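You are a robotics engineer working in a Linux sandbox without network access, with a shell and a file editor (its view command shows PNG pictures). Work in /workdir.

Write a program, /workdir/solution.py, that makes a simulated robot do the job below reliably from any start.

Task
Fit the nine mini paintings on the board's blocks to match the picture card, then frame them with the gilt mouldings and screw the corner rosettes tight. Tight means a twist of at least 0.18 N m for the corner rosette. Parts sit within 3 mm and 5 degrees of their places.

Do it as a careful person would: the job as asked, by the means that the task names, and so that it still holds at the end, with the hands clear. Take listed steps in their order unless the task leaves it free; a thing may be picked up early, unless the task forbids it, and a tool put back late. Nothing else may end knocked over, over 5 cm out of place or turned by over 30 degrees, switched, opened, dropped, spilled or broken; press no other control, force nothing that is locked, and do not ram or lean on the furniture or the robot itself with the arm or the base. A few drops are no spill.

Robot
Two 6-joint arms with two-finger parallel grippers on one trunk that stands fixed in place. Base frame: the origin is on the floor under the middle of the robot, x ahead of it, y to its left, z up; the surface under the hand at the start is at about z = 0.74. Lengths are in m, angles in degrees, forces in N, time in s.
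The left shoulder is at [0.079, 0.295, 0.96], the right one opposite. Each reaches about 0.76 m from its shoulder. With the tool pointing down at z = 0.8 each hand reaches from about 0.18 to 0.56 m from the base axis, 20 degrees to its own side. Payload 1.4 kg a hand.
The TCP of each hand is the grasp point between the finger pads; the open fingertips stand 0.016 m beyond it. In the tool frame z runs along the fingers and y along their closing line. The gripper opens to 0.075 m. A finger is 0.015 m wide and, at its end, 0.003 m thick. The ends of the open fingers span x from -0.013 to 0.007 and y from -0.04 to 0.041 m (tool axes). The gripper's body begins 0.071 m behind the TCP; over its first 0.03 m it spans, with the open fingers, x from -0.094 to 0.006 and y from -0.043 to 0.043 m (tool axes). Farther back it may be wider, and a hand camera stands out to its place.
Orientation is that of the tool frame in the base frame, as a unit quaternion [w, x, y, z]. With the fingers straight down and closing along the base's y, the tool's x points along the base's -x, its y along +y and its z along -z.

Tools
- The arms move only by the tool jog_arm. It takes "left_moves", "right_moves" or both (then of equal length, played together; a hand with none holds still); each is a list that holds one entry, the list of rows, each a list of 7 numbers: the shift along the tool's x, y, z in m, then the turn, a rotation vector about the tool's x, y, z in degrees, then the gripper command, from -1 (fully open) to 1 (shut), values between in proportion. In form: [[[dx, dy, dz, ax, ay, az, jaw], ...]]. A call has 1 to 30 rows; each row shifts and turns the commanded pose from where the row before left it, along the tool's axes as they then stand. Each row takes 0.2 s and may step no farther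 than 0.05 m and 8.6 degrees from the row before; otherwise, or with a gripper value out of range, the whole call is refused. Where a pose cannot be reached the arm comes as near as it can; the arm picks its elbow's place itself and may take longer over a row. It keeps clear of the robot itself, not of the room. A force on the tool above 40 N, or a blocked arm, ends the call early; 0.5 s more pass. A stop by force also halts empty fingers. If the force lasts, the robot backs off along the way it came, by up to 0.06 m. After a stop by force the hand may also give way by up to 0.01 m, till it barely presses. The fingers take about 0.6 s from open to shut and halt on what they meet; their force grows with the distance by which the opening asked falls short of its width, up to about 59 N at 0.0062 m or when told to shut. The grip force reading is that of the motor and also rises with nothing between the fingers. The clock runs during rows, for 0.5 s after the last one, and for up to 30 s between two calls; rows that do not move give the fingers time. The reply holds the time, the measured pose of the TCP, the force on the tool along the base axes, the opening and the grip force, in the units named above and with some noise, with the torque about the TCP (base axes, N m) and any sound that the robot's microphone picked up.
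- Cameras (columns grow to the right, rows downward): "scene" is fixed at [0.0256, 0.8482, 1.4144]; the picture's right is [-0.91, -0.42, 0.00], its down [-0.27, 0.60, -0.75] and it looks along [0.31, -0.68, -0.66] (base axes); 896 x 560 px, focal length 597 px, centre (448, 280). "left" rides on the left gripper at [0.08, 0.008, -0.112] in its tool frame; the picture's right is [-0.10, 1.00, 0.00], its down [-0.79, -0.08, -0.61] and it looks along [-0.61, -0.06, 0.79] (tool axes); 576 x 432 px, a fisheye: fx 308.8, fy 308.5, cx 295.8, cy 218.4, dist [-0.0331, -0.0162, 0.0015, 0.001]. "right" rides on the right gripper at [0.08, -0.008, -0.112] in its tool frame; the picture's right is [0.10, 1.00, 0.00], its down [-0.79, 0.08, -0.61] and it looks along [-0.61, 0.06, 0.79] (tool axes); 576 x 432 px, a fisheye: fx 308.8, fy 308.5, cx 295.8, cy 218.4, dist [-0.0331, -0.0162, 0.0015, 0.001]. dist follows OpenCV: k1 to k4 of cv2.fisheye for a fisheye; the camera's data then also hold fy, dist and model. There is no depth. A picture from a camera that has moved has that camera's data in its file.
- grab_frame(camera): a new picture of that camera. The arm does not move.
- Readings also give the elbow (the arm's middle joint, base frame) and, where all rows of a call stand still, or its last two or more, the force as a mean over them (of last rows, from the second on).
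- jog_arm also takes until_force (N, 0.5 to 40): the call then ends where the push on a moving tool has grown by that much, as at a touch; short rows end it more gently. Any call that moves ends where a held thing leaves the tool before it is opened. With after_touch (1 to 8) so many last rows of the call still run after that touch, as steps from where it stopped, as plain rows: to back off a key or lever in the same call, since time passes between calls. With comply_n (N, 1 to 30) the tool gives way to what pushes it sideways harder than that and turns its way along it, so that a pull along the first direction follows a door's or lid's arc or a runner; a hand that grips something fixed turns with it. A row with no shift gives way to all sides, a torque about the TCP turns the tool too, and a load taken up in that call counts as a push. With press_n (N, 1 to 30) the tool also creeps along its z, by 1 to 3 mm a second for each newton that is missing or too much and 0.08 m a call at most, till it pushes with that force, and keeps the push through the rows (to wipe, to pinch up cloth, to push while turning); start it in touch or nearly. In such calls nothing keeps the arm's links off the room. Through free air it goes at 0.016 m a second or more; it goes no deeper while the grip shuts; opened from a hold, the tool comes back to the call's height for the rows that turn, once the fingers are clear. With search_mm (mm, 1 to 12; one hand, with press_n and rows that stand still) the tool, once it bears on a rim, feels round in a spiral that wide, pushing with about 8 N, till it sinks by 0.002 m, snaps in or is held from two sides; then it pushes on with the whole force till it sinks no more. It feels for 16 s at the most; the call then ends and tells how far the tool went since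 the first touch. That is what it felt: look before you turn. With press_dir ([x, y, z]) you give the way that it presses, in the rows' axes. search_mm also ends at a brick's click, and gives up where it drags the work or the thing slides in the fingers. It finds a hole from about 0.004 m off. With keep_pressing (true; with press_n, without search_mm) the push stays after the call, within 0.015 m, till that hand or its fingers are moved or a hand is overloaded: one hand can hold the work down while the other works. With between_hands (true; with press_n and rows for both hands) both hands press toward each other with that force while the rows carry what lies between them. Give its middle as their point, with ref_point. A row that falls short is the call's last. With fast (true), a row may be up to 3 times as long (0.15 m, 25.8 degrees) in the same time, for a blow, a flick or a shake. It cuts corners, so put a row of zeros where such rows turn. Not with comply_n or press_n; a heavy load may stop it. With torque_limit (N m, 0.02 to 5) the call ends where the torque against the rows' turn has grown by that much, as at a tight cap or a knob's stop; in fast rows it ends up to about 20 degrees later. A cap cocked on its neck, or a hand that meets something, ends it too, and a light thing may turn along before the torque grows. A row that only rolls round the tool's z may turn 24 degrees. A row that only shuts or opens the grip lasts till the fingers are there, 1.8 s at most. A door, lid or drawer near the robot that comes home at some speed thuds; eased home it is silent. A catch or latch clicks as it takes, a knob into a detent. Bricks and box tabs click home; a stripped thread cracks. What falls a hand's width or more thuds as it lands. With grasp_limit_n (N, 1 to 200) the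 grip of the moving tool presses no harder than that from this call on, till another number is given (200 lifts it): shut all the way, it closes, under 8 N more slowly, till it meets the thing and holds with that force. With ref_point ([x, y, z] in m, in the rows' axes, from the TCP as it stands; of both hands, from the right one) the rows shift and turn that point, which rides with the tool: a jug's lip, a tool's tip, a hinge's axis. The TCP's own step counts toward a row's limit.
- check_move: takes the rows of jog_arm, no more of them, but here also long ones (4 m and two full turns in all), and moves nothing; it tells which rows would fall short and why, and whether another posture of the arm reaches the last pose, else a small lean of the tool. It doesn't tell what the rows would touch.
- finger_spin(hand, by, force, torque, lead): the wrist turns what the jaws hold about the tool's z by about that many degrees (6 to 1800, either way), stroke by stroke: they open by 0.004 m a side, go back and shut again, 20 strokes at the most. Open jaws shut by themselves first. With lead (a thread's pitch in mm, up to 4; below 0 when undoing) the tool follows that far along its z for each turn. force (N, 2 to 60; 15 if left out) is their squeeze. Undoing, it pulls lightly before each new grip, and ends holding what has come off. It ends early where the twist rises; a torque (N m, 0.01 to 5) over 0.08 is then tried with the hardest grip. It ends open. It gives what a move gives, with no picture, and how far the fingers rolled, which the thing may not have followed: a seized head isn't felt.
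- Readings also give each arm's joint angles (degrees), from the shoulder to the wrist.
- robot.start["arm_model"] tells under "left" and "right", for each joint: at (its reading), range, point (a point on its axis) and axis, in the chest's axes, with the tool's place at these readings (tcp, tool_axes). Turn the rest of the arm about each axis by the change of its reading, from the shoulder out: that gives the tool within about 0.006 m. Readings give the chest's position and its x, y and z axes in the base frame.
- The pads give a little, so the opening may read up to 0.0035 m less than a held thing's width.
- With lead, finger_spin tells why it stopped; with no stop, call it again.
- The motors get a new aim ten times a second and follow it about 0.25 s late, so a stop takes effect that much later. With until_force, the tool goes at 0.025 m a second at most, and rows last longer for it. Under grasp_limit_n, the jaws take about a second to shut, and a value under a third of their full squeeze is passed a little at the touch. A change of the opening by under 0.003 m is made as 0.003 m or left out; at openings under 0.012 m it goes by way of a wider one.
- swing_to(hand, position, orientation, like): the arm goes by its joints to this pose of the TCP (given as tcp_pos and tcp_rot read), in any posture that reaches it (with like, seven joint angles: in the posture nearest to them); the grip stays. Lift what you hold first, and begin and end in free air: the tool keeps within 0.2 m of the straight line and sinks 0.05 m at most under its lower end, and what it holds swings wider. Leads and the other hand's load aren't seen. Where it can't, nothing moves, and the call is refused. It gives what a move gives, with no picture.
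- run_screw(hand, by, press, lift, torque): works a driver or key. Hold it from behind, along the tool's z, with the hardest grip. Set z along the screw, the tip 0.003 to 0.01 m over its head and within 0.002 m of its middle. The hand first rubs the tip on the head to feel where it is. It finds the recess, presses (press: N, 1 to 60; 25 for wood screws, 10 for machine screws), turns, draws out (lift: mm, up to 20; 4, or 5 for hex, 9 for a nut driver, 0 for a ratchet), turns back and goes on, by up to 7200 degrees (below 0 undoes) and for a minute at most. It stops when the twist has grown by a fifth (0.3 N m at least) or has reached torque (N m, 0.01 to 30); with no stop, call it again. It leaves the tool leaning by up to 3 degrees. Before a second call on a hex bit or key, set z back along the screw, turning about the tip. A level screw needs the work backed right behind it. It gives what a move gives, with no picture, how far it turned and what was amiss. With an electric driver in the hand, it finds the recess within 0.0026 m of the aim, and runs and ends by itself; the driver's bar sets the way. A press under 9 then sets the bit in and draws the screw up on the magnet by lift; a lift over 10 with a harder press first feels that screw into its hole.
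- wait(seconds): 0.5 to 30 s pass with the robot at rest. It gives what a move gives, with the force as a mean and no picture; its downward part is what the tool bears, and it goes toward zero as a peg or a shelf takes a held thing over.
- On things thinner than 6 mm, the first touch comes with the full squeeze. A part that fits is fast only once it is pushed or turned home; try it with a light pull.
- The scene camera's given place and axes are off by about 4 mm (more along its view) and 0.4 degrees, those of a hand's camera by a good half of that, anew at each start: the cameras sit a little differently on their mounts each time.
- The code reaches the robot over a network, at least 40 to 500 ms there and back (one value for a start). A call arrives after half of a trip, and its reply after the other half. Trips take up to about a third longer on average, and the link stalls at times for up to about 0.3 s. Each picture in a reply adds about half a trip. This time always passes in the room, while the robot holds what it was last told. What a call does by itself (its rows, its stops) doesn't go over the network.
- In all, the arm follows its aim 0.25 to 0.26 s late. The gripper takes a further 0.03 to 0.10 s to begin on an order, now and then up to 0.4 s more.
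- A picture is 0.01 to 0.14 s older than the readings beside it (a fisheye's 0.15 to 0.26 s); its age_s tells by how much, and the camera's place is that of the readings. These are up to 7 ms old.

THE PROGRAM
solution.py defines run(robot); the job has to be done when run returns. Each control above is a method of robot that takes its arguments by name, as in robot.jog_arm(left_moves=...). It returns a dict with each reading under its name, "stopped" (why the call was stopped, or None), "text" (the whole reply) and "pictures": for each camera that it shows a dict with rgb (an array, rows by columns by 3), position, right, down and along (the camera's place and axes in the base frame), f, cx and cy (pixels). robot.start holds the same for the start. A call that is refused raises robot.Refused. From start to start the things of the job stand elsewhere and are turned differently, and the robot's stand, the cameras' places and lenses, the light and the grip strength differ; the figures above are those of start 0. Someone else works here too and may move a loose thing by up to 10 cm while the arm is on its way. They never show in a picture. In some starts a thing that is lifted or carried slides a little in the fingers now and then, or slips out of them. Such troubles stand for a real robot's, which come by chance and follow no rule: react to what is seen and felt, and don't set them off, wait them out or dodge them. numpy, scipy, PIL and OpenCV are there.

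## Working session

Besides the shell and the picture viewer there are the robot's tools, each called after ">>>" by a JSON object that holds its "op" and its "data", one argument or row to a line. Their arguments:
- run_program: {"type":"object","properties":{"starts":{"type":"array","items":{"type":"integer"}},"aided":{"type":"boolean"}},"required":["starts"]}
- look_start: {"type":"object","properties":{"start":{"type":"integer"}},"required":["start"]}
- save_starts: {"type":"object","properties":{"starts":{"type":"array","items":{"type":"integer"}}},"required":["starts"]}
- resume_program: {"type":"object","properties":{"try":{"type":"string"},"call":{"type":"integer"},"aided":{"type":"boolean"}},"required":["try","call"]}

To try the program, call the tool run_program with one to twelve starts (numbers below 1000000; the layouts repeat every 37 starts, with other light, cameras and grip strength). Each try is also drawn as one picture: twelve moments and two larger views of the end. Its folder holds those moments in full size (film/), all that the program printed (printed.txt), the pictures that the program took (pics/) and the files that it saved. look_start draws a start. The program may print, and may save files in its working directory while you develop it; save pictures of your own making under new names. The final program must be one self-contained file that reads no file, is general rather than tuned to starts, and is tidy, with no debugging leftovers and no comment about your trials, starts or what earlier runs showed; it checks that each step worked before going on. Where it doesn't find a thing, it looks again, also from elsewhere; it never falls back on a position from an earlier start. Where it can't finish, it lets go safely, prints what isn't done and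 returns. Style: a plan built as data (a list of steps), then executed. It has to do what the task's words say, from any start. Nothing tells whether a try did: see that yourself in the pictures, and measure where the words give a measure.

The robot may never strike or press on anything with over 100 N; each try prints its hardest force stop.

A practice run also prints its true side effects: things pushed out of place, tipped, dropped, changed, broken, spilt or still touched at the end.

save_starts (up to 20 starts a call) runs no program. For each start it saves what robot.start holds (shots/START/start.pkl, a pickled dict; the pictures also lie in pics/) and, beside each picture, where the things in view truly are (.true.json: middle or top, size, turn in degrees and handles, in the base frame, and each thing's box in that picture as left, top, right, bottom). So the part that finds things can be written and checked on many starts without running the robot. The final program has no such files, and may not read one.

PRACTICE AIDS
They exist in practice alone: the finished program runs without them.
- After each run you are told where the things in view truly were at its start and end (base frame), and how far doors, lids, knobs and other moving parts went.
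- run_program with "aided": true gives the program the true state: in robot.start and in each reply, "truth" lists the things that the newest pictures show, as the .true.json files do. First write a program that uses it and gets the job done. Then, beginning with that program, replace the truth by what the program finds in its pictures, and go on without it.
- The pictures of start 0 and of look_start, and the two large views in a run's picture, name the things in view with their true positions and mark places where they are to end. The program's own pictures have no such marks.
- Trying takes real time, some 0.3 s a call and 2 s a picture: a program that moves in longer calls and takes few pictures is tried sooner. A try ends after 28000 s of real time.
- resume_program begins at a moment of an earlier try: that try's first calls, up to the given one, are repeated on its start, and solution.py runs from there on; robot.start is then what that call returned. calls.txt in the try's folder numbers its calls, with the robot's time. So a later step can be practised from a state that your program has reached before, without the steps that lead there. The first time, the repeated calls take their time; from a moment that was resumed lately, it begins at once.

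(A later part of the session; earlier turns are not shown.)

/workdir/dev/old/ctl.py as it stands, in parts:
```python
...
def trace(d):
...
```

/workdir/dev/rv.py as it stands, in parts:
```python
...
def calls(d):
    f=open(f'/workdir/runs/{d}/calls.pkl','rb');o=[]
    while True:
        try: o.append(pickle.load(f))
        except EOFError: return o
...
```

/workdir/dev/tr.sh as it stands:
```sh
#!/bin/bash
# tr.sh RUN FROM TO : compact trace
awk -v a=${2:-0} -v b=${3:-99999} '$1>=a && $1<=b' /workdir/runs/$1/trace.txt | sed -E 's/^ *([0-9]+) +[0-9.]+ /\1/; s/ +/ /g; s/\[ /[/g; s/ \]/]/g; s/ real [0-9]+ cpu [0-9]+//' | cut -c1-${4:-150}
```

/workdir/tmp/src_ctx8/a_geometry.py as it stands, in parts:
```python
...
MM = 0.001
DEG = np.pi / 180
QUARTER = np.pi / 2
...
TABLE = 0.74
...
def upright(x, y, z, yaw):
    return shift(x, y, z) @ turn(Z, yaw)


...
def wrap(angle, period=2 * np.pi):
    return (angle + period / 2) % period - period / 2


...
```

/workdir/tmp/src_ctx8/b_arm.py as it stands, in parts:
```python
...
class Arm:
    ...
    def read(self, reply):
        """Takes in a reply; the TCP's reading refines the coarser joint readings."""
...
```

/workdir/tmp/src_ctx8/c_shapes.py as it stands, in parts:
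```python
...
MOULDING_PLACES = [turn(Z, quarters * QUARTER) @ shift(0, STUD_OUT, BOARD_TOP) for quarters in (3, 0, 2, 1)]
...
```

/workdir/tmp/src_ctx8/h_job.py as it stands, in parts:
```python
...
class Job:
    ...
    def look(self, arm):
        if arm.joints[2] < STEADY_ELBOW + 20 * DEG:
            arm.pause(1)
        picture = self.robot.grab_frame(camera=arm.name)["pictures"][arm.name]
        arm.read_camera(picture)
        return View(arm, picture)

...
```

```bash
cd /workdir
for s in 1 2 12 20 23 32 9 22; do echo == $s; grep -n "SETBACK\|  !" runs/033_start$s/trace.txt | grep -v "torque\|twist" | cut -c1-170 | head -20; done
```

```text
== 1
339: 790 1214.0     ! jog_arm [('stopped', 'stopped in row 5 (right hand): the held thing left the tool; the commanded pose is now the measured one')]
340: 791 1215.2  SETBACK Setback('stopped in row 5 (right hand): the held thing left the tool; the commanded pose is now the measured one')
347: 827 1293.2  SETBACK Setback('the rosette is not where it was')
354: 846 1338.0  SETBACK Setback('the rosette is not where it was')
361: 883 1414.9  SETBACK Setback('the rosette is not where it was')
368: 919 1492.4  SETBACK Setback('the rosette is not where it was')
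375: 957 1574.9  SETBACK Setback('the rosette is not where it was')
382: 993 1653.4  SETBACK Setback('the rosette is not where it was')
389:1012 1694.3  SETBACK Setback('the rosette is not where it was')
== 2
79: 106  257.3  SETBACK Setback('a moulding is not to be found')
266: 464  727.0  SETBACK Setback('the moulding is not where it was')
326: 589  896.8  SETBACK Setback('the moulding is not where it was')
572:1213 2006.9  SETBACK Setback('the rosette is not where the hand expects it')
635:1398 2350.8  SETBACK Setback('the rosette is not where the hand expects it')
== 12
76: 223  381.7  SETBACK Setback('the painting is not where it was')
89: 248  421.2    ! jog_arm [('stopped', 'stopped in row 9 (left hand): the held thing left the tool; the commanded pose is now the measured one')]
90: 249  422.4  SETBACK Setback('stopped in row 9 (left hand): the held thing left the tool; the commanded pose is now the measured one')
108: 278  471.2  SETBACK Setback('the painting is not where it was')
128: 310  524.0  SETBACK Setback('the painting is not where it was')
190: 424  748.6  SETBACK Setback('the painting is not where it was')
244: 523  925.1  SETBACK Setback('the part does not get nearer to its place')
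== 20
8:  67  154.4  SETBACK Setback('the painting is not where it was')
412: 984 1598.2  SETBACK Setback('the fingers did not close on the rosette')
629:1580 2749.4  SETBACK Setback('the board is not where it was')
632:1588 2759.4  SETBACK Setback('the board is not where it was')
643:1604 2781.4  SETBACK Setback('the board is not where it was')
646:1612 2791.6  SETBACK Setback('the board is not where it was')
698:1659 2870.3  SETBACK Setback('the board is not where it was')
== 23
406: 944 1376.2  SETBACK Setback('the fingers did not close on the rosette')
== 32
404: 919 1301.7  SETBACK Setback('the moulding does not sit in its place')
434: 971 1411.7  SETBACK Setback('the moulding does not sit in its place')
457:1012 1490.2  SETBACK Setback('the moulding does not sit in its place')
480:1053 1570.0  SETBACK Setback('the moulding does not sit in its place')
== 9
227: 537  715.6  SETBACK Setback('the painting does not go onto its block')
574:1519 2280.5  SETBACK Setback('the rosette is not where the hand expects it')
== 22
```

```bash
cd /workdir && tail -1 runs/033_start*/trace.txt | grep END; ls -la --time-style=full-iso runs/033_start20/trace.txt; dev/tr.sh 033_start1 640 850 170 | tail -75; cd dev; python tm.py 033_start1 500
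```

```text
-rw-r--r-- 1 agent agent 55157 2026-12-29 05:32:52.666350897 +0000 runs/033_start20/trace.txt
653 see_work [-2.3 -0.7 22.2 0.3 -0.2 -29.7] B [396.5 -2. -0.8] n787 s0.97 F [-1.6 1.9 0.2] L [-0.9 -2.7] p9.3 s0.97
655 see_work [-6. -4.9 3.4 0.2 0.8 -30.3] B [398.1 -0.9 -0.6] n765 s0.97 F [-0.9 -0.4 0.8] L [-0.9 -2.7] p9.3 s1.00
658 touch 0.6 kin [3.2 0.9 -0.3] Fz 2.3
660 see_work [4.3 0.3 3.9 -0.2 -0.3 -30.2] B [397.6 -0.2 -0.4] n635 s0.88 F [-0.4 0.1 -0.8] L [-0.9 -2.7] p9.3 s0.97
663 touch 0.2 kin [-0.3 0.6 0.1] Fz 0.9
665 see_work [0.6 3.3 4.8 0.2 0.3 -29.8] B [397.5 -0.7 -0.5] n685 s0.92 F [1.6 -0.1 -0.3] L [-0.7 -3.] p9.3 s1.00
668 touch 0.2 kin [1. 0.6 0.1] Fz -0.3
670 see_work [-1.1 -0.5 2.6 -0.4 0.5 -30.] B [397.6 -0.3 -0.5] n681 s0.91 F [0.6 0.1 -0.2] L [-0.8 -3.] p9.3 s1.00
673 touch -2.9 kin [-0.5 0.2 -2.9] Fz 0.6
676 is_fast True Fz -4.9 z-2.7
681 sits True [-0.3 0. -2.6 -0. -0. -0.] n27 s0.84 B [396.7 -0.8 740.3 -0.5]
681 ===== start rosette 2
681 take right rosette 10 from (0.555 -0.314 0.741 h-0 t10) to (0.283 0.115 0.776 h45 t10) final e0.0
685 sight rosette OK [1.2 0.1 -0.5 -0. -0.4 -0.] n64 s1.00
690 sight rosette OK [-0.4 -0. 0.8 -0.1 -0.5 0.] n64 s1.00
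694 lower [-2.4 0.2 1.7 0. 0.4 0.] True
698 grasp gap 0.0302
701 see_load [-3.9 -2.8] p10.1 s0.98
703 see_work [0.7 2. 23.4 -0.2 -0.1 45.] B [395.8 -1.9 -0.2] n685 s0.82 F [-0.8 -0.8 -0.3] L [-3.8 -2.8] p10.1 s1.00
705 see_work [3.2 -3.6 6.8 -0.2 0.2 45.4] B [395.8 -2.5 -0.4] n756 s0.87 F [0.4 0.5 -0.1] L [-3.8 -2.8] p10.1 s1.00
706 touch 0.0 kin [1.5 0.8 -0.7] Fz 3.3
708 see_work [-1.3 5. 5.8 0.4 -0.3 45.2] B [395.9 -1.6 -0.2] n586 s0.80 F [0. -1.1 -0.4] L [-3.8 -2.8] p10.1 s1.00
711 touch -1.0 kin [-0.5 0. -1.2] Fz 1.8
713 see_work [-0.7 1.5 5.8 -0. 0.3 45.1] B [396.1 -2.2 -0.3] n632 s0.85 F [-0.6 -2.1 -0.3] L [-4.4 -1.7] p10.1 s1.00
716 touch -1.1 kin [0.8 0.2 -1.7] Fz 3.1
718 is_fast True Fz -4.0 z-2.2
723 sits True [0. -0.5 -2.9 0. 0. -0.] n32 s1.00 B [394.7 -1. 740.3 -0.6]
723 ===== start rosette 3
723 take right rosette 14 from (0.245 -0.367 0.742 h60 t10) to (0.279 -0.114 0.776 h29 t10) final e0.0
725 sight rosette OK [0.6 -0.5 -1.8 0.2 -0.4 -0.] n64 s1.00
728 sight rosette OK [0. -0.2 0.8 0.1 -0.4 0.] n64 s1.00
729 lower [-0.4 2.2 1.2 0.1 0.1 -0.] True
733 grasp gap 0.0309
735 see_load [0.7 -3.] p9.1 s0.96
737 see_work [-0.9 -1.8 21.5 -0.3 0.3 30.] B [395.7 -2.7 -0.4] n304 s0.90 F [-0.9 -1. -0.7] L [0.7 -3.] p9.1 s1.00
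739 see_work [1.4 -5.5 5.1 -0. 0.4 29.8] B [396.2 -2.6 -0.5] n249 s0.93 F [0. 0.6 -0.5] L [0.7 -3.] p9.1 s1.00
741 touch -0.4 kin [-0.5 0.3 -1.2] Fz 5.6
743 see_work [-0.2 4.5 5.4 0. 0. 30.5] B [394.6 -3.3 -0.7] n234 s0.97 F [0.5 0.3 -1.3] L [0.7 -3.] p9.1 s1.00
746 touch -0.5 kin [-3.7 -0.4 -0.7] Fz 5.1
748 see_work [-0.6 2.6 5.4 0.1 0. 29.9] B [395.6 -3.1 -0.7] n236 s0.96 F [-0.1 0.5 -0.7] L [0.2 -2.2] p9.1 s1.00
750 touch -1.2 kin [-1. -0.1 -2.1] Fz 6.6
752 is_fast True Fz -3.5 z-2.8
757 sits True [0.2 -0.4 -2.4 0. 0. -0.] n32 s1.00 B [395.8 -2. 741. -0.6]
757 ===== start rosette 4
757 take right rosette 16 from (0.217 -0.136 0.742 h-60 t-15) to (0.291 -0.184 0.743 h-65 t-15) stage e2.2
759 sight rosette OK [0.6 0.3 -0.3 0.3 -0.5 -0.] n64 s1.00
762 sight rosette OK [-0.3 -0.4 -0. 0.3 -0.5 -0.] n64 s1.00
764 lower [-1.4 -5.3 2.3 -1. 0.2 -0.2] True
768 grasp gap 0.0304
770 see_load [2.7 -4.2] p-16.5 s1.00
770 lay_down (0.291 -0.184 0.740 h-65 t0)
772 see_load [2.8 -4.2] p-17.1 s1.00
774 lower [-0.5 -3.3 1.6 -0.6 0.1 0.2] True
778 take right rosette 16 from (0.289 -0.186 0.742 h-65 t10) to (0.509 -0.117 0.777 h59 t10) final e0.0
780 sight rosette OK [0.9 0.6 -1.6 0.1 -0.1 -0.] n63 s0.98
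783 sight rosette OK [0.9 0.3 0.4 -0. -0.1 0.] n64 s1.00
785 lower [1. -1.4 0.4 -0.3 0.1 -0.1] True
789 grasp gap 0.0304
790 ! jog_arm [('stopped', 'stopped in row 5 (right hand): the held thing left the tool; the commanded pose is now the measured one')]
791 SETBACK Setback('stopped in row 5 (right hand): the held thing left the tool; the commanded pose is now the measured one')
791 ===== recover
797 ===== find lost parts
797 find rosette
824 ===== start rosette 4
824 take left rosette 16 from (0.553 0.139 0.743 h-60 t30) to (0.392 -0.176 0.743 h-70 t30) stage e2.9
827 sight rosette FAIL [0. -0. -0. 0. 0. 0.] n0 s0.00
827 SETBACK Setback('the rosette is not where it was')
827 ===== recover
833 ===== find lost parts
833 find rosette
843 ===== start rosette 4
843 take left rosette 16 from (0.510 0.130 0.767 h90 t0) to (0.301 -0.170 0.742 h45 t0) stage e4.8
846 sight rosette FAIL [-12.7 -3.1 1.4 0.6 -0.1 -0.] n23 s0.88
846 SETBACK Setback('the rosette is not where it was')
846 ===== recover
500 [0.393, 0.003] -90.0 {'M0': (0, 1, 0, 0)}
529 [0.393, 0.003] -90.0 {'M1': (-1, 3, 0, 4)}
532 [0.393, 0.003] -90.0 {'M1': (-1, -1, 0, 3)}
535 [0.393, 0.003] -90.0 {'M1': (1, 1, -1, 3)}
547 [0.393, 0.003] -90.0 {'M1': (1, 0, 0, 0)}
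573 [0.393, 0.003] -90.0 {'M2': (0, 10, 0, 6)}
575 [0.393, 0.003] -90.0 {'M2': (0, 0, 0, 4)}
577 [0.393, 0.003] -90.0 {'M2': (-1, 0, 0, 1)}
603 [0.393, 0.003] -90.0 {'M3': (-2, 9, 0, 6)}
608 [0.393, 0.003] -90.0 {'M3': (0, 11, 0, 7)}
610 [0.393, 0.003] -90.0 {'M3': (-1, -1, 0, 4)}
617 [0.393, 0.003] -90.0 {'M3': (-1, 0, 0, 2)}
670 [0.393, 0.003] -90.0 {'M3': (-2, 6, -1, 0), 'M2': (-3, 10, -5, 0)}
737 [0.393, 0.002] -90.0 {'R2': (-2, -2, 63, 144, 1)}
739 [0.393, 0.002] -90.0 {'R2': (1, -5, 46, 144, 1)}
743 [0.393, 0.002] -90.0 {'R2': (-2, 4, 47, 144, 1)}
757 [0.393, 0.002] -90.0 {'R2': (0, 0, 38, 49, 0)}tail: option used in invalid context -- 1
```

View /workdir/runs/033_start1/film.png

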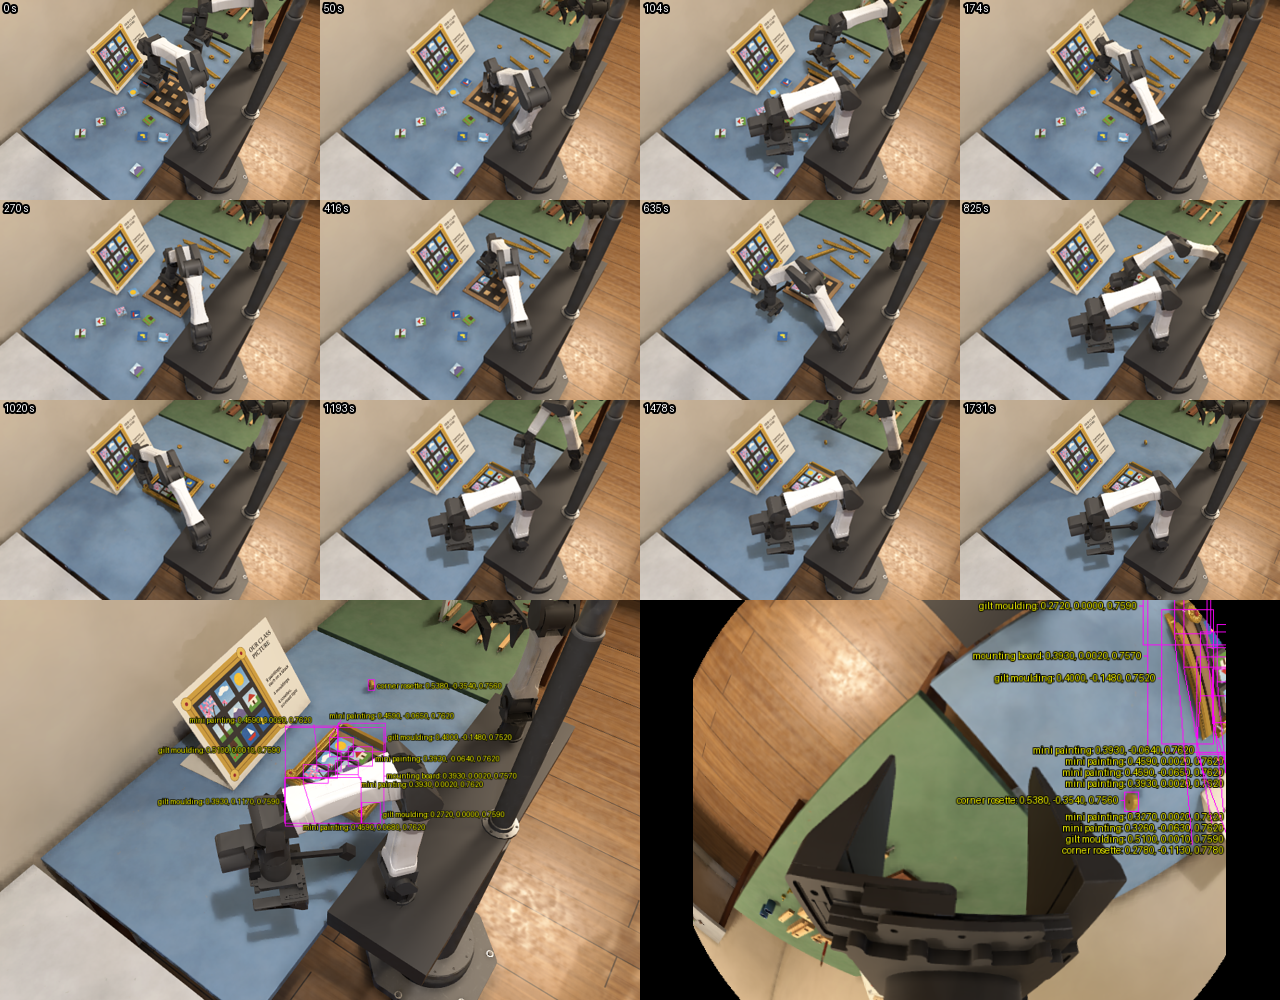

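```bash
cd /workdir/dev; python tm.py 033_start32 600 | grep "M[0-9]" | head -40; cd ..; dev/tr.sh 033_start32 700 925 150 | grep -v "sight\|lower\|grasp\|see_load" | cut -c1-130 | head -90
```

```text
601 [0.398, 0.0] -91.0 {'M2': (-1, -1, 0, 0), 'M1': (0, 0, 0, 0), 'M0': (-1, 0, 0, 0)}
607 [0.398, 0.0] -91.0 {'M3': (2, 11, 0, 6)}
610 [0.398, 0.0] -91.0 {'M3': (0, 9, 0, 5)}
612 [0.398, 0.0] -91.0 {'M3': (0, 0, 0, 2)}
614 [0.398, 0.0] -91.0 {'M3': (1, 0, 0, 0)}
682 [0.398, 0.0] -91.0 {'M3': (0, 4, 1, 0), 'R0': (-1, 0, 38, 46, 0)}
710 [0.398, 0.0] -91.0 {'M0': (1, 1, 0, 0), 'R1': (0, -2, 45, -28, 0)}
935 [0.398, 0.0] -91.0 {'M3': (0, 0, 0, 0)}
1224 [0.398, 0.0] -91.0 {'M3': (2, -1, 0, 0), 'M1': (2, 0, 0, 0), 'R1': (1, 1, 37, 61, 0)}
1231 [0.398, 0.001] -92.0 {'M3': (0, -1, 0, 0), 'R1': (0, 0, 36, -119, 0), 'R0': (0, 1, 32, 127, 0)}
1267 [0.4, 0.002] -92.0 {'M3': (2, -1, 0, 0), 'R1': (1, 1, 34, 60, 0)}
1275 [0.4, 0.002] -93.0 {'M3': (0, -1, 0, 0), 'R1': (0, -1, 33, -119, 0), 'R0': (-1, 1, 32, 126, 0)}
1282 [0.401, 0.002] -93.0 {'M1': (0, 0, 0, 0), 'R1': (-1, 0, 33, 61, 0)}
1346 [0.401, 0.003] -93.0 {'M3': (1, 1, 0, 0)}
1446 [0.4, 0.002] -93.0 {'M3': (0, -1, 0, 0)}
1463 [0.4, 0.002] -93.0 {'M3': (1, 1, 0, 0), 'R0': (0, -1, 32, 126, 0)}
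1478 [0.399, 0.002] -93.0 {'M1': (2, 0, 0, 0)}
1527 [0.398, 0.001] -94.0 {'M1': (0, 0, 0, 0)}
1640 [0.555, -0.023] -92.0 {'M3': (1, -1, 0, 0), 'M1': (2, -1, 0, 0), 'R0': (1, -1, 32, 126, 0)}
700 see_work [-0. 4.2 5.4 0.4 -0.4 44.7] B [398. -2. -0.5] n664 s0.91 F [-0.5 -1.9 -0.7] L [-0.3 -2.2] p9.3 s1.00
703 touch -0.8 kin [0.4 0.3 -1.2] Fz 1.7
705 see_work [-2.5 2.9 1.8 -0. 0. 45.2] B [398.2 -2.6 -0.6] n618 s0.90 F [-0.9 -0.6 -0.5] L [-0.9 -1.3] p9.3 s1.00
708 touch -0.7 kin [0.1 0.9 -0.6] Fz -0.6
710 see_work [0.5 0. 5. 0.1 0.2 45.2] B [398.6 -2.1 -0.7] n689 s0.92 F [0.4 0.5 -0.8] L [-1.3 -1.3] p9.3 s1.00
711 touch 0.6 kin [0.9 -0. 0.4] Fz 0.5
713 see_work [3.3 2.6 10.2 0.1 -0.5 44.9] B [398.3 -2.4 -0.7] n710 s0.95 F [-1. -0.1 0.6] L [-1.3 -1.3] p9.3 s1.00
716 touch -1.5 kin [-0.7 0.2 -1.7] Fz 1.7
718 is_fast True Fz -4.7 z-2.4
723 sits True [0.1 -0.3 -3.1 0. 0. -0.] n32 s1.00 B [396.1 -2.3 739.5 -0.9]
723 ===== start rosette 3
723 take right rosette 14 from (0.586 -0.519 0.742 h-0 t30) to (0.519 -0.462 0.743 h-87 t30) stage e2.0
733 lay_down (0.519 -0.461 0.740 h-87 t0)
741 take right rosette 14 from (0.521 -0.461 0.746 h-87 t10) to (0.280 -0.115 0.776 h29 t10) final e0.0
760 see_work [-0.5 3.4 22.3 0.2 0.2 29.4] B [396.8 -3.9 -0.8] n328 s0.89 F [-0.8 -0.4 -0.7] L [0.6 -1.1] p8.8 s1.00
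762 see_work [1.1 -3.6 6.4 0.1 0.5 30.4] B [398.1 -3.4 -1.] n267 s0.90 F [0.2 0.5 -0.3] L [0.6 -1.1] p8.8 s1.00
765 touch 0.6 kin [0.5 -0.4 -0.4] Fz 6.2
767 see_work [-2.3 3.5 3.2 0. 0.2 29.8] B [397.6 -3. -0.9] n241 s0.98 F [0.1 -0.4 -0.5] L [0.6 -1.1] p8.8 s1.00
770 touch 3.4 kin [-1.1 0.4 2.4] Fz 8.0
772 see_work [-2.3 0.7 5.8 -0.1 0. 29.8] B [398.2 -3.6 -1.] n280 s0.92 F [-0.2 0.1 -1.1] L [-0.3 -3.2] p8.8 s1.00
775 touch 1.3 kin [1.3 -0.6 0.2] Fz 6.3
777 see_work [1.7 -0.5 5.6 -0.1 0.2 29.9] B [397.8 -3.8 -1.] n292 s0.92 F [-0.2 -0.4 -1.] L [-0.3 -3.2] p8.8 s1.00
780 touch -0.1 kin [-1.1 0.2 -0.8] Fz 5.9
782 see_work [1.4 2. 6.2 0.1 -0.3 29.9] B [397.9 -3.6 -1.] n295 s0.92 F [1.1 -0.1 0.1] L [-0.7 -3.2] p8.8 s1.00
784 touch 0.4 kin [-1.2 -0.3 -0.7] Fz 8.2
786 see_work [0. 0.6 6.5 0.1 -0.3 30.] B [398.3 -3.4 -1.1] n294 s0.91 F [0.7 -0.2 -0.6] L [-1.5 -3.2] p8.8 s1.00
787 touch -0.1 kin [-1.2 0.1 -0.8] Fz 5.4
789 see_work [1.3 1.9 6. -0. 0. 30.] B [398.5 -3.5 -1.] n296 s0.92 F [-1.3 -0.1 -0.7] L [-1.5 -3.2] p8.8 s1.00
791 touch -0.3 kin [-3. -0.2 -0.7] Fz 5.6
793 see_work [1. 1.3 6. 0.1 -0.2 29.9] B [398.3 -3. -0.9] n298 s0.91 F [0.6 0.4 -0.6] L [-1.5 -3.2] p8.8 s1.00
796 touch -0.7 kin [-2. -0.1 -1.2] Fz 5.4
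798 is_fast True Fz -4.5 z-1.8
803 sits True [-0.7 -0.8 -1.8 0. -0. -0.] n32 s1.00 B [396.7 -3.8 739.5 -0.9]
803 ===== start rosette 4
803 take right rosette 16 from (0.653 -0.362 0.742 h-0 t30) to (0.552 -0.399 0.743 h-45 t30) stage e2.1
822 lay_down (0.551 -0.397 0.740 h-45 t0)
830 take right rosette 16 from (0.554 -0.398 0.745 h30 t10) to (0.510 -0.120 0.776 h59 t10) final e0.0
847 see_work [0.1 0. 22.8 -0.2 -0.4 59.8] B [398.1 -2.9 -0.8] n886 s0.81 F [-0.8 -0.2 -0.3] L [-1.5 -2.1] p9.4 s1.00
849 see_work [4.1 2.8 9.1 0. -0. 60.3] B [399. -3.9 -0.9] n855 s0.85 F [-1.6 -1. -0.1] L [-1.5 -2.1] p9.4 s1.00
852 touch -1.2 kin [0.1 -0.3 -1.9] Fz 4.6
854 see_work [-3.4 -0.1 2.7 0. 0.2 59.9] B [398.2 -2.8 -0.8] n806 s0.85 F [1.8 0.1 0.5] L [-1.5 -2.1] p9.4 s1.00
857 touch -0.7 kin [0.6 -0. -1.4] Fz 3.6
859 see_work [0.2 6.2 9.1 -0. -0.8 60.1] B [398.9 -4.3 -0.9] n833 s0.84 F [-2. -0.9 0.6] L [-2.3 -0.9] p9.4 s1.00
861 touch -0.8 kin [-1.7 0.9 -1.2] Fz 4.4
864 is_fast True Fz -3.2 z-2.2
870 sits True [0.1 -0.6 -2.5 0. 0. -0.] n32 s1.00 B [398.6 -3.6 740.7 -1.1]
870 ===== check moulding 1
873 look_at right (0.484 -0.017 0.877 h15 t19) eye [48. -139. 220.] n463 s0.87
873 gaps [0.8 -1.4] n67 s1.00
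873 ===== check moulding 2
876 look_at left (0.402 0.143 0.880 h-89 t20) eye [5. 146. 219.] n934 s0.83
876 gaps [1.4 1.5] n66 s1.00
876 nudge 0.00
883 look_at left (0.399 0.143 0.879 h-90 t20) eye [4. 144. 218.] n917 s0.83
883 gaps [0.6 0.4] n66 s1.00
883 ===== check moulding 3
886 look_at right (0.396 -0.146 0.879 h90 t20) eye [-7. 146. 221.] n916 s0.82
886 gaps [7.4 7.1] n66 s1.00
886 nudge 0.00
893 look_at right (0.396 -0.155 0.880 h90 t20) eye [-7. 147. 220.] n930 s0.84
893 gaps [7.8 7.6] n65 s0.98
893 nudge 0.00
900 look_at right (0.395 -0.157 0.877 h90 t20) eye [-7. 147. 219.] n927 s0.84
900 gaps [8. 7.6] n66 s1.00
900 nudge 0.00
907 look_at right (0.396 -0.155 0.881 h90 t20) eye [-7. 146. 223.] n913 s0.82
907 gaps [7.7 7.4] n66 s1.00
907 nudge 0.00
914 look_at right (0.397 -0.155 0.877 h90 t20) eye [-8. 146. 218.] n927 s0.84
914 gaps [7.9 7.5] n65 s0.98
914 nudge 0.00
919 SETBACK Setback('the moulding does not sit in its place')
919 ===== recover
925 ===== check moulding 4
```

```bash
cd /workdir/dev; cat > t3.py <<'E'
from rv import *
import sys
d=sys.argv[1];lo,hi=int(sys.argv[2]),int(sys.argv[3]);last={}
for n,name,k,r in calls(d):
    if lo<=n<=hi and name=='grab_frame' and 'truth' in r:
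        for i,t in enumerate(r['truth']):
            if 'mould' in t['name']:
                key=None
                for kk,v in last.items():
                    if norm(np.subtract(v[:2],t['centre'][:2]))<.06: key=kk
                cur=(*t['centre'],t['yaw'],t['tilt'])
                if key is None: key=len(last);print(n,key,cur)
                elif norm(np.subtract(last[key][:3],cur[:3]))>.0015: print(n,key,cur)
                else: continue
                last[key]=cur
E
python t3.py 033_start32 614 930; echo; python t3.py 033_start1 620 790; cd ..; dev/tr.sh 033_start32 645 700 130 | grep -v "sight\|lower\|grasp\|see_load"
```

```text
614 0 (0.397, -0.114, 0.759, -1.0, 0)
614 1 (0.283, 0.003, 0.759, -91.0, 1)
614 2 (0.4, 0.115, 0.759, 179.0, 0)
614 3 (0.513, -0.001, 0.759, 89.0, 0)
682 0 (0.396, -0.148, 0.747, 2.0, 0)
682 1 (0.279, 0.002, 0.759, -90.0, 0)
710 3 (0.514, -0.003, 0.759, 89.0, 0)
900 0 (0.397, -0.157, 0.747, 1.0, 0)
927 0 (0.397, -0.159, 0.747, 0.0, 0)

621 0 (0.509, 0.003, 0.759, 90.0, 0)
621 1 (0.278, 0.002, 0.761, -90.0, 10)
621 2 (0.394, -0.112, 0.759, 0.0, 0)
621 3 (0.394, 0.117, 0.759, 180.0, 0)
670 1 (0.272, 0.001, 0.759, -91.0, 0)
670 2 (0.396, -0.122, 0.759, -5.0, 0)
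723 0 (0.51, 0.001, 0.759, 91.0, 0)
723 2 (0.4, -0.148, 0.752, -1.0, 90)
654 see_work [0.2 -0.6 22. -0.2 0.1 -29.9] B [397.5 -2.6 -1.] n719 s0.95 F [0.5 0.1 0.2] L [-2.2 -2.9] p10.6 s0.88
656 see_work [-3.6 -2.4 4.6 0.1 0.4 -30.] B [397.9 -3. -1.1] n717 s0.97 F [1.3 -0.1 0.3] L [-2.2 -2.9] p10.6 s0.94
658 touch 2.4 kin [2.8 -0.4 1.3] Fz 4.1
661 see_work [3.6 2.2 6. -0.1 -0.2 -30.] B [397.8 -2.4 -1.] n669 s0.94 F [-2. 0.6 0.4] L [-2.3 -2.9] p10.6 s0.84
664 touch 2.3 kin [1. 0.3 1.7] Fz 3.0
666 see_work [0.6 3.1 4.1 0.1 0.4 -30.1] B [397.8 -3. -1.] n702 s0.96 F [2.2 -0.1 -0.1] L [-0.4 -5.6] p10.6 s0.75
669 touch 0.1 kin [1.4 -0.7 -0.5] Fz 2.4
671 see_work [1. -1.7 4.8 -0. -0.1 -30.] B [398.1 -2.8 -1.] n703 s0.96 F [0.8 -0.4 -1.] L [-0.4 -5.6] p10.6 s0.78
674 touch -1.6 kin [0.2 0.6 -2.] Fz 2.0
676 is_fast True Fz -3.6 z-2.6
682 sits True [0. -0.2 -2.3 -0. 0. 0.] n31 s0.97 B [398.9 -2.1 740.9 -0.7]
682 ===== start rosette 2
682 take right rosette 10 from (0.439 -0.513 0.742 h0 t10) to (0.286 0.114 0.777 h44 t10) final e0.0
694 see_work [0.9 3.4 24.1 0.1 -0.1 44.8] B [397.9 -1.8 -0.6] n768 s0.95 F [-0.6 -0.5 -0.9] L [-0.4 -2.2] p9.3 s1.00
696 see_work [-1. -2.5 5.7 -0.4 0.5 45.5] B [398. -2.8 -0.7] n796 s0.95 F [-1.1 -0.7 -0.3] L [-0.4 -2.2] p9.3 s1.00
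698 touch -0.4 kin [1.1 0.3 -1.] Fz 3.1
700 see_work [-0. 4.2 5.4 0.4 -0.4 44.7] B [398. -2. -0.5] n664 s0.91 F [-0.5 -1.9 -0.7] L [-0.3 -2.2] p9.3 s1.00
```

```bash
cd /workdir; dev/tr.sh 033_start12 200 530 150 | grep -v "lower\|sight .* OK" | head -120
```

```text
205 see_work [1. 1.2 13.3 0.2 0.2 0.] B [405.2 17.3 -0.6] n337 s0.94 F [-0.6 0.1 -0.2] L [-1.6 -6.4] p9.5 s1.00
211 see_work [0.5 -0.6 12. 0.2 -0.1 0.1] B [405.1 17.6 -0.6] n347 s0.95 F [0.4 -1. 0.9] L [-1.5 -6.5] p9.2 s0.99
211 steer
214 see_work [0.2 -0.3 2.2 0.3 -0. 0.] B [405.3 17.2 -0.6] n348 s0.99 F [-0.4 0.5 0.1] L [-1.5 -6.5] p9.1 s1.00
220 sits True [0.3 0.1 0.9 0.4 0. 0.2] n124 s0.99 B [405.5 17. 740.7 -0.6]
220 ===== fit painting 3
220 take left painting 2 from (0.663 0.049 0.745 h-56 t47) to (0.552 0.187 0.744 h-8 t47) stage e4.4
223 sight painting FAIL [-0. -0. 0. -0. 0. -0.] n0 s0.00
223 SETBACK Setback('the painting is not where it was')
223 ===== recover
229 ===== find lost parts
229 find painting
231 ===== fit painting 4
231 take left painting 3 from (0.616 0.294 0.743 h-31 t20) to (0.407 0.083 0.760 h-1 t20) final e0.8
244 grasp gap 0.049
247 see_load [-0.9 -1.7] p19.8 s0.93
248 ! jog_arm [('stopped', 'stopped in row 9 (left hand): the held thing left the tool; the commanded pose is now the measured one')]
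249 SETBACK Setback('stopped in row 9 (left hand): the held thing left the tool; the commanded pose is now the measured one')
249 ===== recover
255 ===== find lost parts
255 find painting
259 ===== turn parts face up
259 turn_over painting (0.465 0.188 0.750 h97 t21)
259 take left painting 3 from (0.465 0.188 0.753 h-83 t10) to (0.533 0.190 0.743 h96 t10) stage e3.8
266 grasp gap 0.049
268 see_load [0.8 -1.7] p9.5 s0.75
268 lay_down (0.533 0.190 0.740 h-84 t0)
270 see_load [0.7 -1.6] p9.7 s0.74
276 take left painting 3 from (0.534 0.190 0.745 h6 t20) to (0.340 -0.161 0.743 h-31 t20) stage e5.3
278 sight painting FAIL [-2.6 1.2 -0.1 0.1 -0.2 0.3] n153 s0.97
278 SETBACK Setback('the painting is not where it was')
278 ===== recover
284 ===== find lost parts
284 find painting
287 ===== turn parts face up
287 turn_over painting (0.532 0.191 0.740 h6 t0)
287 take left painting 3 from (0.532 0.192 0.743 h96 t10) to (0.513 0.193 0.743 h-105 t10) stage e3.8
298 grasp gap 0.049
300 see_load [-0.9 -3.4] p9.9 s0.75
300 lay_down (0.513 0.193 0.740 h165 t0)
302 see_load [-0.9 -3.3] p9.9 s0.97
308 take left painting 3 from (0.516 0.195 0.745 h75 t30) to (0.338 -0.152 0.743 h9 t30) stage e5.8
310 sight painting FAIL [1.3 -0.2 -0.5 0.1 -0. 0.] n150 s0.96
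310 SETBACK Setback('the painting is not where it was')
310 ===== recover
316 ===== find lost parts
316 find painting
318 ===== turn parts face up
318 turn_over painting (0.513 0.194 0.742 h-15 t-0)
318 take left painting 3 from (0.514 0.196 0.745 h75 t30) to (0.407 -0.154 0.743 h-14 t30) stage e5.6
328 grasp gap 0.049
330 see_load [-3.1 -1.] p29.9 s0.78
330 lay_down (0.406 -0.154 0.740 h-104 t0)
333 see_load [-3.1 -0.9] p30.1 s0.78
339 take right painting 3 from (0.406 -0.154 0.745 h-104 t-25) to (0.378 -0.526 0.743 h-120 t-25) final e3.3
346 grasp gap 0.0493
348 see_load [3.9 -2.9] p-24.3 s1.00
360 turn_over (0.377 -0.543 0.744 h150 t-0) True
360 ===== turn parts face up
360 turn_over painting (0.377 -0.543 0.744 h150 t-0)
360 take right painting 3 from (0.378 -0.541 0.747 h-120 t-25) to (0.387 -0.545 0.743 h-125 t-25) final e2.2
367 grasp gap 0.0493
369 see_load [2. -3.5] p-24.6 s1.00
380 turn_over (0.381 -0.562 0.744 h144 t-0) True
380 ===== turn parts face up
380 turn_over painting (0.381 -0.562 0.744 h144 t-0)
380 take right painting 3 from (0.380 -0.563 0.747 h54 t-25) to (0.366 -0.548 0.743 h-120 t-25) final e1.9
387 grasp gap 0.0493
389 see_load [3.2 -2.7] p-24.7 s0.98
401 turn_over (0.361 -0.563 0.744 h149 t0) True
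401 ===== turn parts face up
401 turn_over painting (0.361 -0.563 0.744 h149 t0)
401 take right painting 3 from (0.361 -0.564 0.747 h59 t-25) to (0.355 -0.582 0.743 h27 t-25) final e2.9
409 grasp gap 0.0493
411 see_load [3.2 -2.8] p-24.7 s0.97
422 turn_over (0.371 -0.577 0.744 h-153 t-0) True
422 ===== turn parts face up
422 turn_over painting (0.371 -0.577 0.744 h-153 t-0)
422 take right painting 3 from (0.372 -0.576 0.747 h-153 t-25) to (0.380 -0.574 0.743 h-124 t-25) final e2.0
424 sight painting FAIL [-2.1 0.2 1. 0.1 0.1 0.2] n132 s1.00
424 SETBACK Setback('the painting is not where it was')
424 ===== recover
430 ===== find lost parts
430 find painting
432 ===== turn parts face up
432 turn_over painting (0.371 -0.576 0.745 h-153 t-0)
432 push painting (0.371 -0.576 0.745 h-153 t-0) (0.346 -0.582 0.745 h27 t0) 0.02
445 push (0.391 -0.566 0.745 h-156 t0)
445 push painting (0.391 -0.566 0.745 h-156 t0) (0.384 -0.541 0.745 h-66 t0) 0.02
457 push (0.408 -0.589 0.744 h122 t-0)
457 push painting (0.408 -0.589 0.744 h122 t-0) (0.440 -0.598 0.744 h122 t0) 0.02
470 push (0.393 -0.577 0.744 h-140 t-0)
470 push painting (0.393 -0.577 0.744 h-140 t-0) (0.419 -0.588 0.744 h130 t0) 0.02
486 push (0.382 -0.563 0.744 h131 t0)
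486 push painting (0.382 -0.563 0.744 h131 t0) (0.352 -0.555 0.744 h-29 t0) 0.02
499 push (0.406 -0.575 0.745 h-135 t-0)
499 push painting (0.406 -0.575 0.745 h-135 t-0) (0.440 -0.576 0.745 h135 t0) 0.02
509 push (0.391 -0.565 0.743 h-38 t0)
509 push painting (0.391 -0.565 0.743 h-38 t0) (0.373 -0.583 0.743 h52 t0) 0.02
523 push (0.406 -0.547 0.744 h140 t-0)
523 SETBACK Setback('the part does not get nearer to its place')
523 ===== recover
529 ===== clear the hands
529 ===== clear the hands
530 END pics 122
```

```bash
cd /workdir/dev; cat > t4.py <<'E'
from rv import *
import sys,glob,re,os
for d in sorted(glob.glob('/workdir/runs/03[13]_*')):
    d=os.path.basename(d);tr=open(f'/workdir/runs/{d}/trace.txt').read().splitlines()
    ev=[(int(l.split()[0]),l) for l in tr if re.match(r' *\d+ ',l)]
    steps=[(n,l.split('=====')[1].split(' real')[0].strip()) for n,l in ev if '=====' in l]
    last={};out=[];pn=0
    for n,name,k,r in calls(d):
        if name=='grab_frame' and 'truth' in r:
            st=[s for m,s in steps if m<n];st=st[-1] if st else ''
            b=[t for t in r['truth'] if 'board' in t['name']]
            if not b: continue
            B=upright(*b[0]['centre'][:2],TABLE,wrap(b[0]['yaw']*DEG,QUARTER));ch=[]
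            for t in r['truth']:
                if 'mould' in t['name']:
                    T=inv(B)@upright(*t['centre'],t['yaw']*DEG);k=min(range(4),key=lambda k:norm((MOULDING_PLACES[k]-T)[:2,3]));E=inv(MOULDING_PLACES[k])@T
                    if norm(E[:2,3])<.06:
                        if k in last and abs(E[1,3]-last[k])>.0016 and 'start ros' in st: ch.append('M%d %.0f>%.0f'%(k,last[k]/MM,E[1,3]/MM))
                        last[k]=E[1,3]
            if ch: out.append((n,st[-1],ch,[l.split()[3] for m,l in ev if pn<m<=n and ' touch' in l]))
            pn=n
    print(d,'touches',sum(' touch' in l for l in tr),'started',sum('is_fast True' in l for l in tr),'gap',[l.split()[-1] for l in tr if 'grasp gap 0.03' in l or 'grasp gap 0.029' in l][:3]);[print('   ',*o) for o in out]
E
python t4.py
```

```text
031_start1 touches 0 started 0 gap []
031_start12 touches 0 started 0 gap []
031_start2 touches 0 started 0 gap []
031_start20 touches 29 started 4 gap ['0.0304', '0.0304', '0.0308']
    687 1 ['M3 -1>2', 'M2 -1>9'] ['-0.2']
    691 1 ['M2 9>7'] ['1.1']
    703 1 ['M0 0>5'] ['1.3']
    756 1 ['M3 1>4'] ['1.4']
    926 4 ['M1 1>3'] ['-0.9']
031_start23 touches 0 started 0 gap []
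031_start27 touches 12 started 4 gap ['0.0309', '0.0309', '0.03']
    706 1 ['M3 -1>2'] ['-1.7']
    867 4 ['M1 0>4'] ['-0.5']
031_start32 touches 0 started 0 gap ['0.0304', '0.0304']
031_start6 touches 22 started 4 gap ['0.0302', '0.0302', '0.0308']
    906 2 ['M1 -1>1'] ['-1.7']
    1084 1 ['M1 -1>1'] ['-3.1']
033_start1 touches 10 started 3 gap ['0.0302', '0.03', '0.0302']
    670 1 ['M3 0>6', 'M2 0>10'] ['0.2']
    723 2 ['M2 10>35'] ['-1.1']
033_start12 touches 0 started 0 gap []
033_start2 touches 12 started 4 gap ['0.0306', '0.0304', '0.0308']
033_start20 touches 15 started 4 gap ['0.0304', '0.0301', '0.0304']
    703 1 ['M0 -1>1', 'M2 -1>1'] ['-1.8']
033_start22 touches 33 started 4 gap ['0.0299', '0.0299', '0.0307']
    701 1 ['M3 -1>2', 'M2 0>2'] ['-0.9']
    723 1 ['M2 0>4'] ['-1.0']
    858 3 ['M2 4>7', 'M0 1>3'] ['-2.2']
033_start23 touches 14 started 4 gap ['0.0306', '0.0308', '0.0303']
    654 1 ['M3 -1>3'] ['-0.2']
033_start32 touches 20 started 4 gap ['0.0304', '0.03', '0.0304']
    682 1 ['M2 -1>33', 'M3 0>4'] ['-1.6']
033_start9 touches 12 started 4 gap ['0.0308', '0.0308', '0.0304']
    812 1 ['M2 0>4'] ['-0.8']
```

```bash
cd /workdir; echo "-- 2"; dev/tr.sh 033_start2 0 110 330 | grep "survey\|=====\|SETB"; dev/tr.sh 033_start2 440 470 150 | grep -v lower; dev/tr.sh 033_start2 570 600 150| grep -v lower; echo; dev/tr.sh 033_start2 1195 1215 150; dev/tr.sh 033_start2 1385 1400 150; echo "-- 9"; dev/tr.sh 033_start9 1505 1520 150;  echo "-- 20"; dev/tr.sh 033_start20 965 985 150; echo "-- 23";  dev/tr.sh 033_start23 925 945 150
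```

```text
-- 2
0 ===== read the card and find the parts
65 survey ['(0.373 0.484 0.740 h86 t0)', '(0.570 0.007 0.740 h-81 t-0)', '(0.554 0.350 0.739 h72 t-0)', '(0.482 0.432 0.741 h64 t0)', '(0.236 0.265 0.741 h-46 t0)', '(0.522 0.211 0.741 h-102 t0)', '(0.262 0.446 0.740 h92 t0)', '(0.354 0.204 0.738 h-162 t-0)', '(0.361 0.356 0.737 h95 t-0)', '(0.341 -0.275 0.742 h11 t0)', '(0.522 
65 ===== find lost parts
106 SETBACK Setback('a moulding is not to be found')
106 ===== recover
440 sight painting OK [0.2 0. 0. -0.2 0.2 -0.2] n125 s1.00
445 grasp gap 0.0493
447 see_load [-0.6 -1.9] p10.2 s1.00
449 see_work [-0.8 1.3 37.7 -0.1 0.7 0.5] B [394.7 -0.8 0.2] n593 s0.99 F [-1.1 0.5 0.] L [-0.8 -1.5] p10.3 s1.00
454 see_work [-0.8 0.4 11. 0.1 0.2 -0.2] B [394.6 -0.8 0.2] n560 s0.99 F [0.5 -0.8 0.2] L [-0.9 -1.3] p10.3 s1.00
454 steer
456 see_work [-0.2 -0.6 1. -0. -0.4 -0.2] B [394.7 -0.4 0.3] n540 s0.99 F [0. 0.1 3.] L [-0.7 -1.5] p10.2 s1.00
461 sits True [-0.5 -0.5 1. 0. 0.2 -0.2] n125 s1.00 B [394.6 -1.3 740.2 0.2]
461 ===== lay moulding 1
461 take right moulding 13 from (0.340 -0.194 0.747 h-4 t20) to (0.510 -0.055 0.760 h90 t20) final e0.2
464 sight moulding FAIL [5.8 -17.1 0. 0. -0. 2.9] n34 s0.20
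464 SETBACK Setback('the moulding is not where it was')
464 ===== recover
470 ===== find lost parts
470 find moulding
570 see_work [-0.4 11.5 32. -0.3 0.2 0.1] B [394.2 -0.6 0.4] n999 s0.93 F [-0.3 -1.1 0.2] L -
575 see_work [0.2 12.3 5.9 -0.1 -0.3 0.1] B [395. -1. 0.3] n904 s0.97 F [0.5 1.3 -0.8] L -
575 steer
577 see_work [1.5 -0.3 2.4 -0. -0.3 -0.2] B [394.7 -1.2 0.4] n851 s0.97 F [-0.7 -0.2 0.9] L -
577 steer
579 see_work [1. 0.1 -0.6 0.3 -0.1 -0.1] B [394.6 -0.9 0.4] n819 s0.95 F [-1.2 -1.2 1.6] L -
586 look_at right (0.252 -0.001 0.879 h0 t20) eye [-5. 146. 222.] n1013 s0.91
586 gaps [0.5 -0.2] n68 s1.00
586 ===== lay moulding 1
586 push moulding (0.620 -0.336 0.731 h-82 t0) (0.628 -0.309 0.731 h-172 t0) 0.04
589 sight moulding FAIL [2. -12.3 1.2 0. 0.1 0.1] n63 s0.54
589 sight rosette OK [-4. -0.9 2.2 0.2 0.3 0.] n60 s0.94
589 SETBACK Setback('the moulding is not where it was')
589 ===== recover
595 ===== find lost parts
595 find moulding
597 sight rosette OK [3.9 3.5 -0.3 0.1 -0.3 0.] n64 s1.00
597 ===== lay moulding 1
597 push moulding (0.612 -0.339 0.740 h-81 t-0) (0.616 -0.282 0.740 h-151 t0) 0.04
600 sight moulding OK [-0.2 -3.3 -0.6 0.1 0.2 -0.4] n105 s0.96

1197 sits True [-0.5 -0.3 -4.1 0. -0. 0.] n32 s1.00 B [393.6 2.2 738.7 -2.]
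1200 stroke False z30.5 turned 180 T -0.02 F [1.1 1. -1.5] gap 0.0304
1204 sits True [-0.7 -0.4 -4.7 0. -0. -0.] n32 s1.00 B [393.1 2.7 738.9 -2.2]
1207 stroke False z28.9 turned 179 T 0.02 F [0.1 2.3 -4.7] gap 0.0301
1211 sits False [-0.6 -0.4 -5. 0. -0. -0.] n32 s1.00 B [392.3 3.1 738.8 -2.6]
1213 look_at right (0.264 -0.095 0.833 h120 t5) eye [46. -61. 188.] n955 s0.88
1213 sits True [-0.5 -0.2 -4.7 0. -0. -0.] n32 s1.00 B [392.4 2.9 738.8 -2.7]
1213 SETBACK Setback('the rosette is not where the hand expects it')
1213 ===== recover
1385 ! jog_arm [('stopped', 'stopped in row 16 (right hand): the torque grew by the amount asked; the commanded pose is now the measured one')]
1392 stroke True z30.9 turned 115 T 0.42 F [-0.2 0.7 -1.1] gap 0.0308
1396 sits False [-0.7 -0.4 -6.5 0. -0. -0.] n32 s1.00 B [386.6 2.4 739.1 -5.2]
1398 look_at right (0.270 -0.089 0.831 h46 t5) eye [-44. -61. 187.] n794 s0.89
1398 sits True [-0.6 0.1 -7.8 -0. -0. 0.] n32 s1.00 B [386.9 1.2 738.7 -5.4]
1398 SETBACK Setback('the rosette is not where the hand expects it')
1398 ===== recover
-- 9
1505 ! jog_arm [('stopped', 'stopped in row 14 (right hand): the torque grew by the amount asked; the commanded pose is now the measured one')]
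1511 stroke True z29.0 turned 100 T 0.42 F [1. 1.2 0.7] gap 0.0308
1516 sits False [-1.1 -0.4 -5.5 0. -0. 0.] n15 s0.47 B [394.7 13.7 741. -1.4]
1519 look_at right (0.499 -0.096 0.829 h120 t5) eye [48. -64. 183.] n724 s0.82
1519 sits True [-1.3 -1. -5.2 0. -0. 0.] n32 s1.00 B [394.9 12.9 740.5 -1.5]
1519 SETBACK Setback('the rosette is not where the hand expects it')
1519 ===== recover
-- 20
971 stroke False z34.9 turned 179 T 0.0 F [-1.6 1. 1.] gap 0.0297
976 sits True [0.6 -0.4 -6.8 0. 0. 0.] n31 s0.97 B [395. -17.9 740.9 -0.9]
984 SETBACK Setback('the fingers did not close on the rosette')
984 ===== recover
-- 23
926 look_at left (0.472 0.024 0.875 h-15 t19) eye [-45. -144. 218.] n504 s0.87
926 gaps [-0.6 -1.2] n67 s1.00
926 ===== check moulding 2
928 look_at left (0.391 0.119 0.882 h-90 t5) eye [10. 79. 251.] n997 s0.87
928 gaps [0. 0.4] n67 s1.00
928 ===== check moulding 3
931 look_at right (0.386 -0.127 0.877 h90 t20) eye [-8. 142. 222.] n921 s0.83
931 gaps [0.2 0.] n67 s1.00
931 ===== check moulding 4
933 look_at right (0.244 0.018 0.878 h0 t20) eye [-9. 143. 221.] n932 s0.84
933 gaps [0.5 -0.6] n67 s1.00
933 ===== tighten rosette 2
936 sits True [0.1 0.6 -0. -0. 0. -0.] n32 s1.00 B [385.8 17.8 739.4 -0.7]
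944 SETBACK Setback('the fingers did not close on the rosette')
944 ===== recover
```

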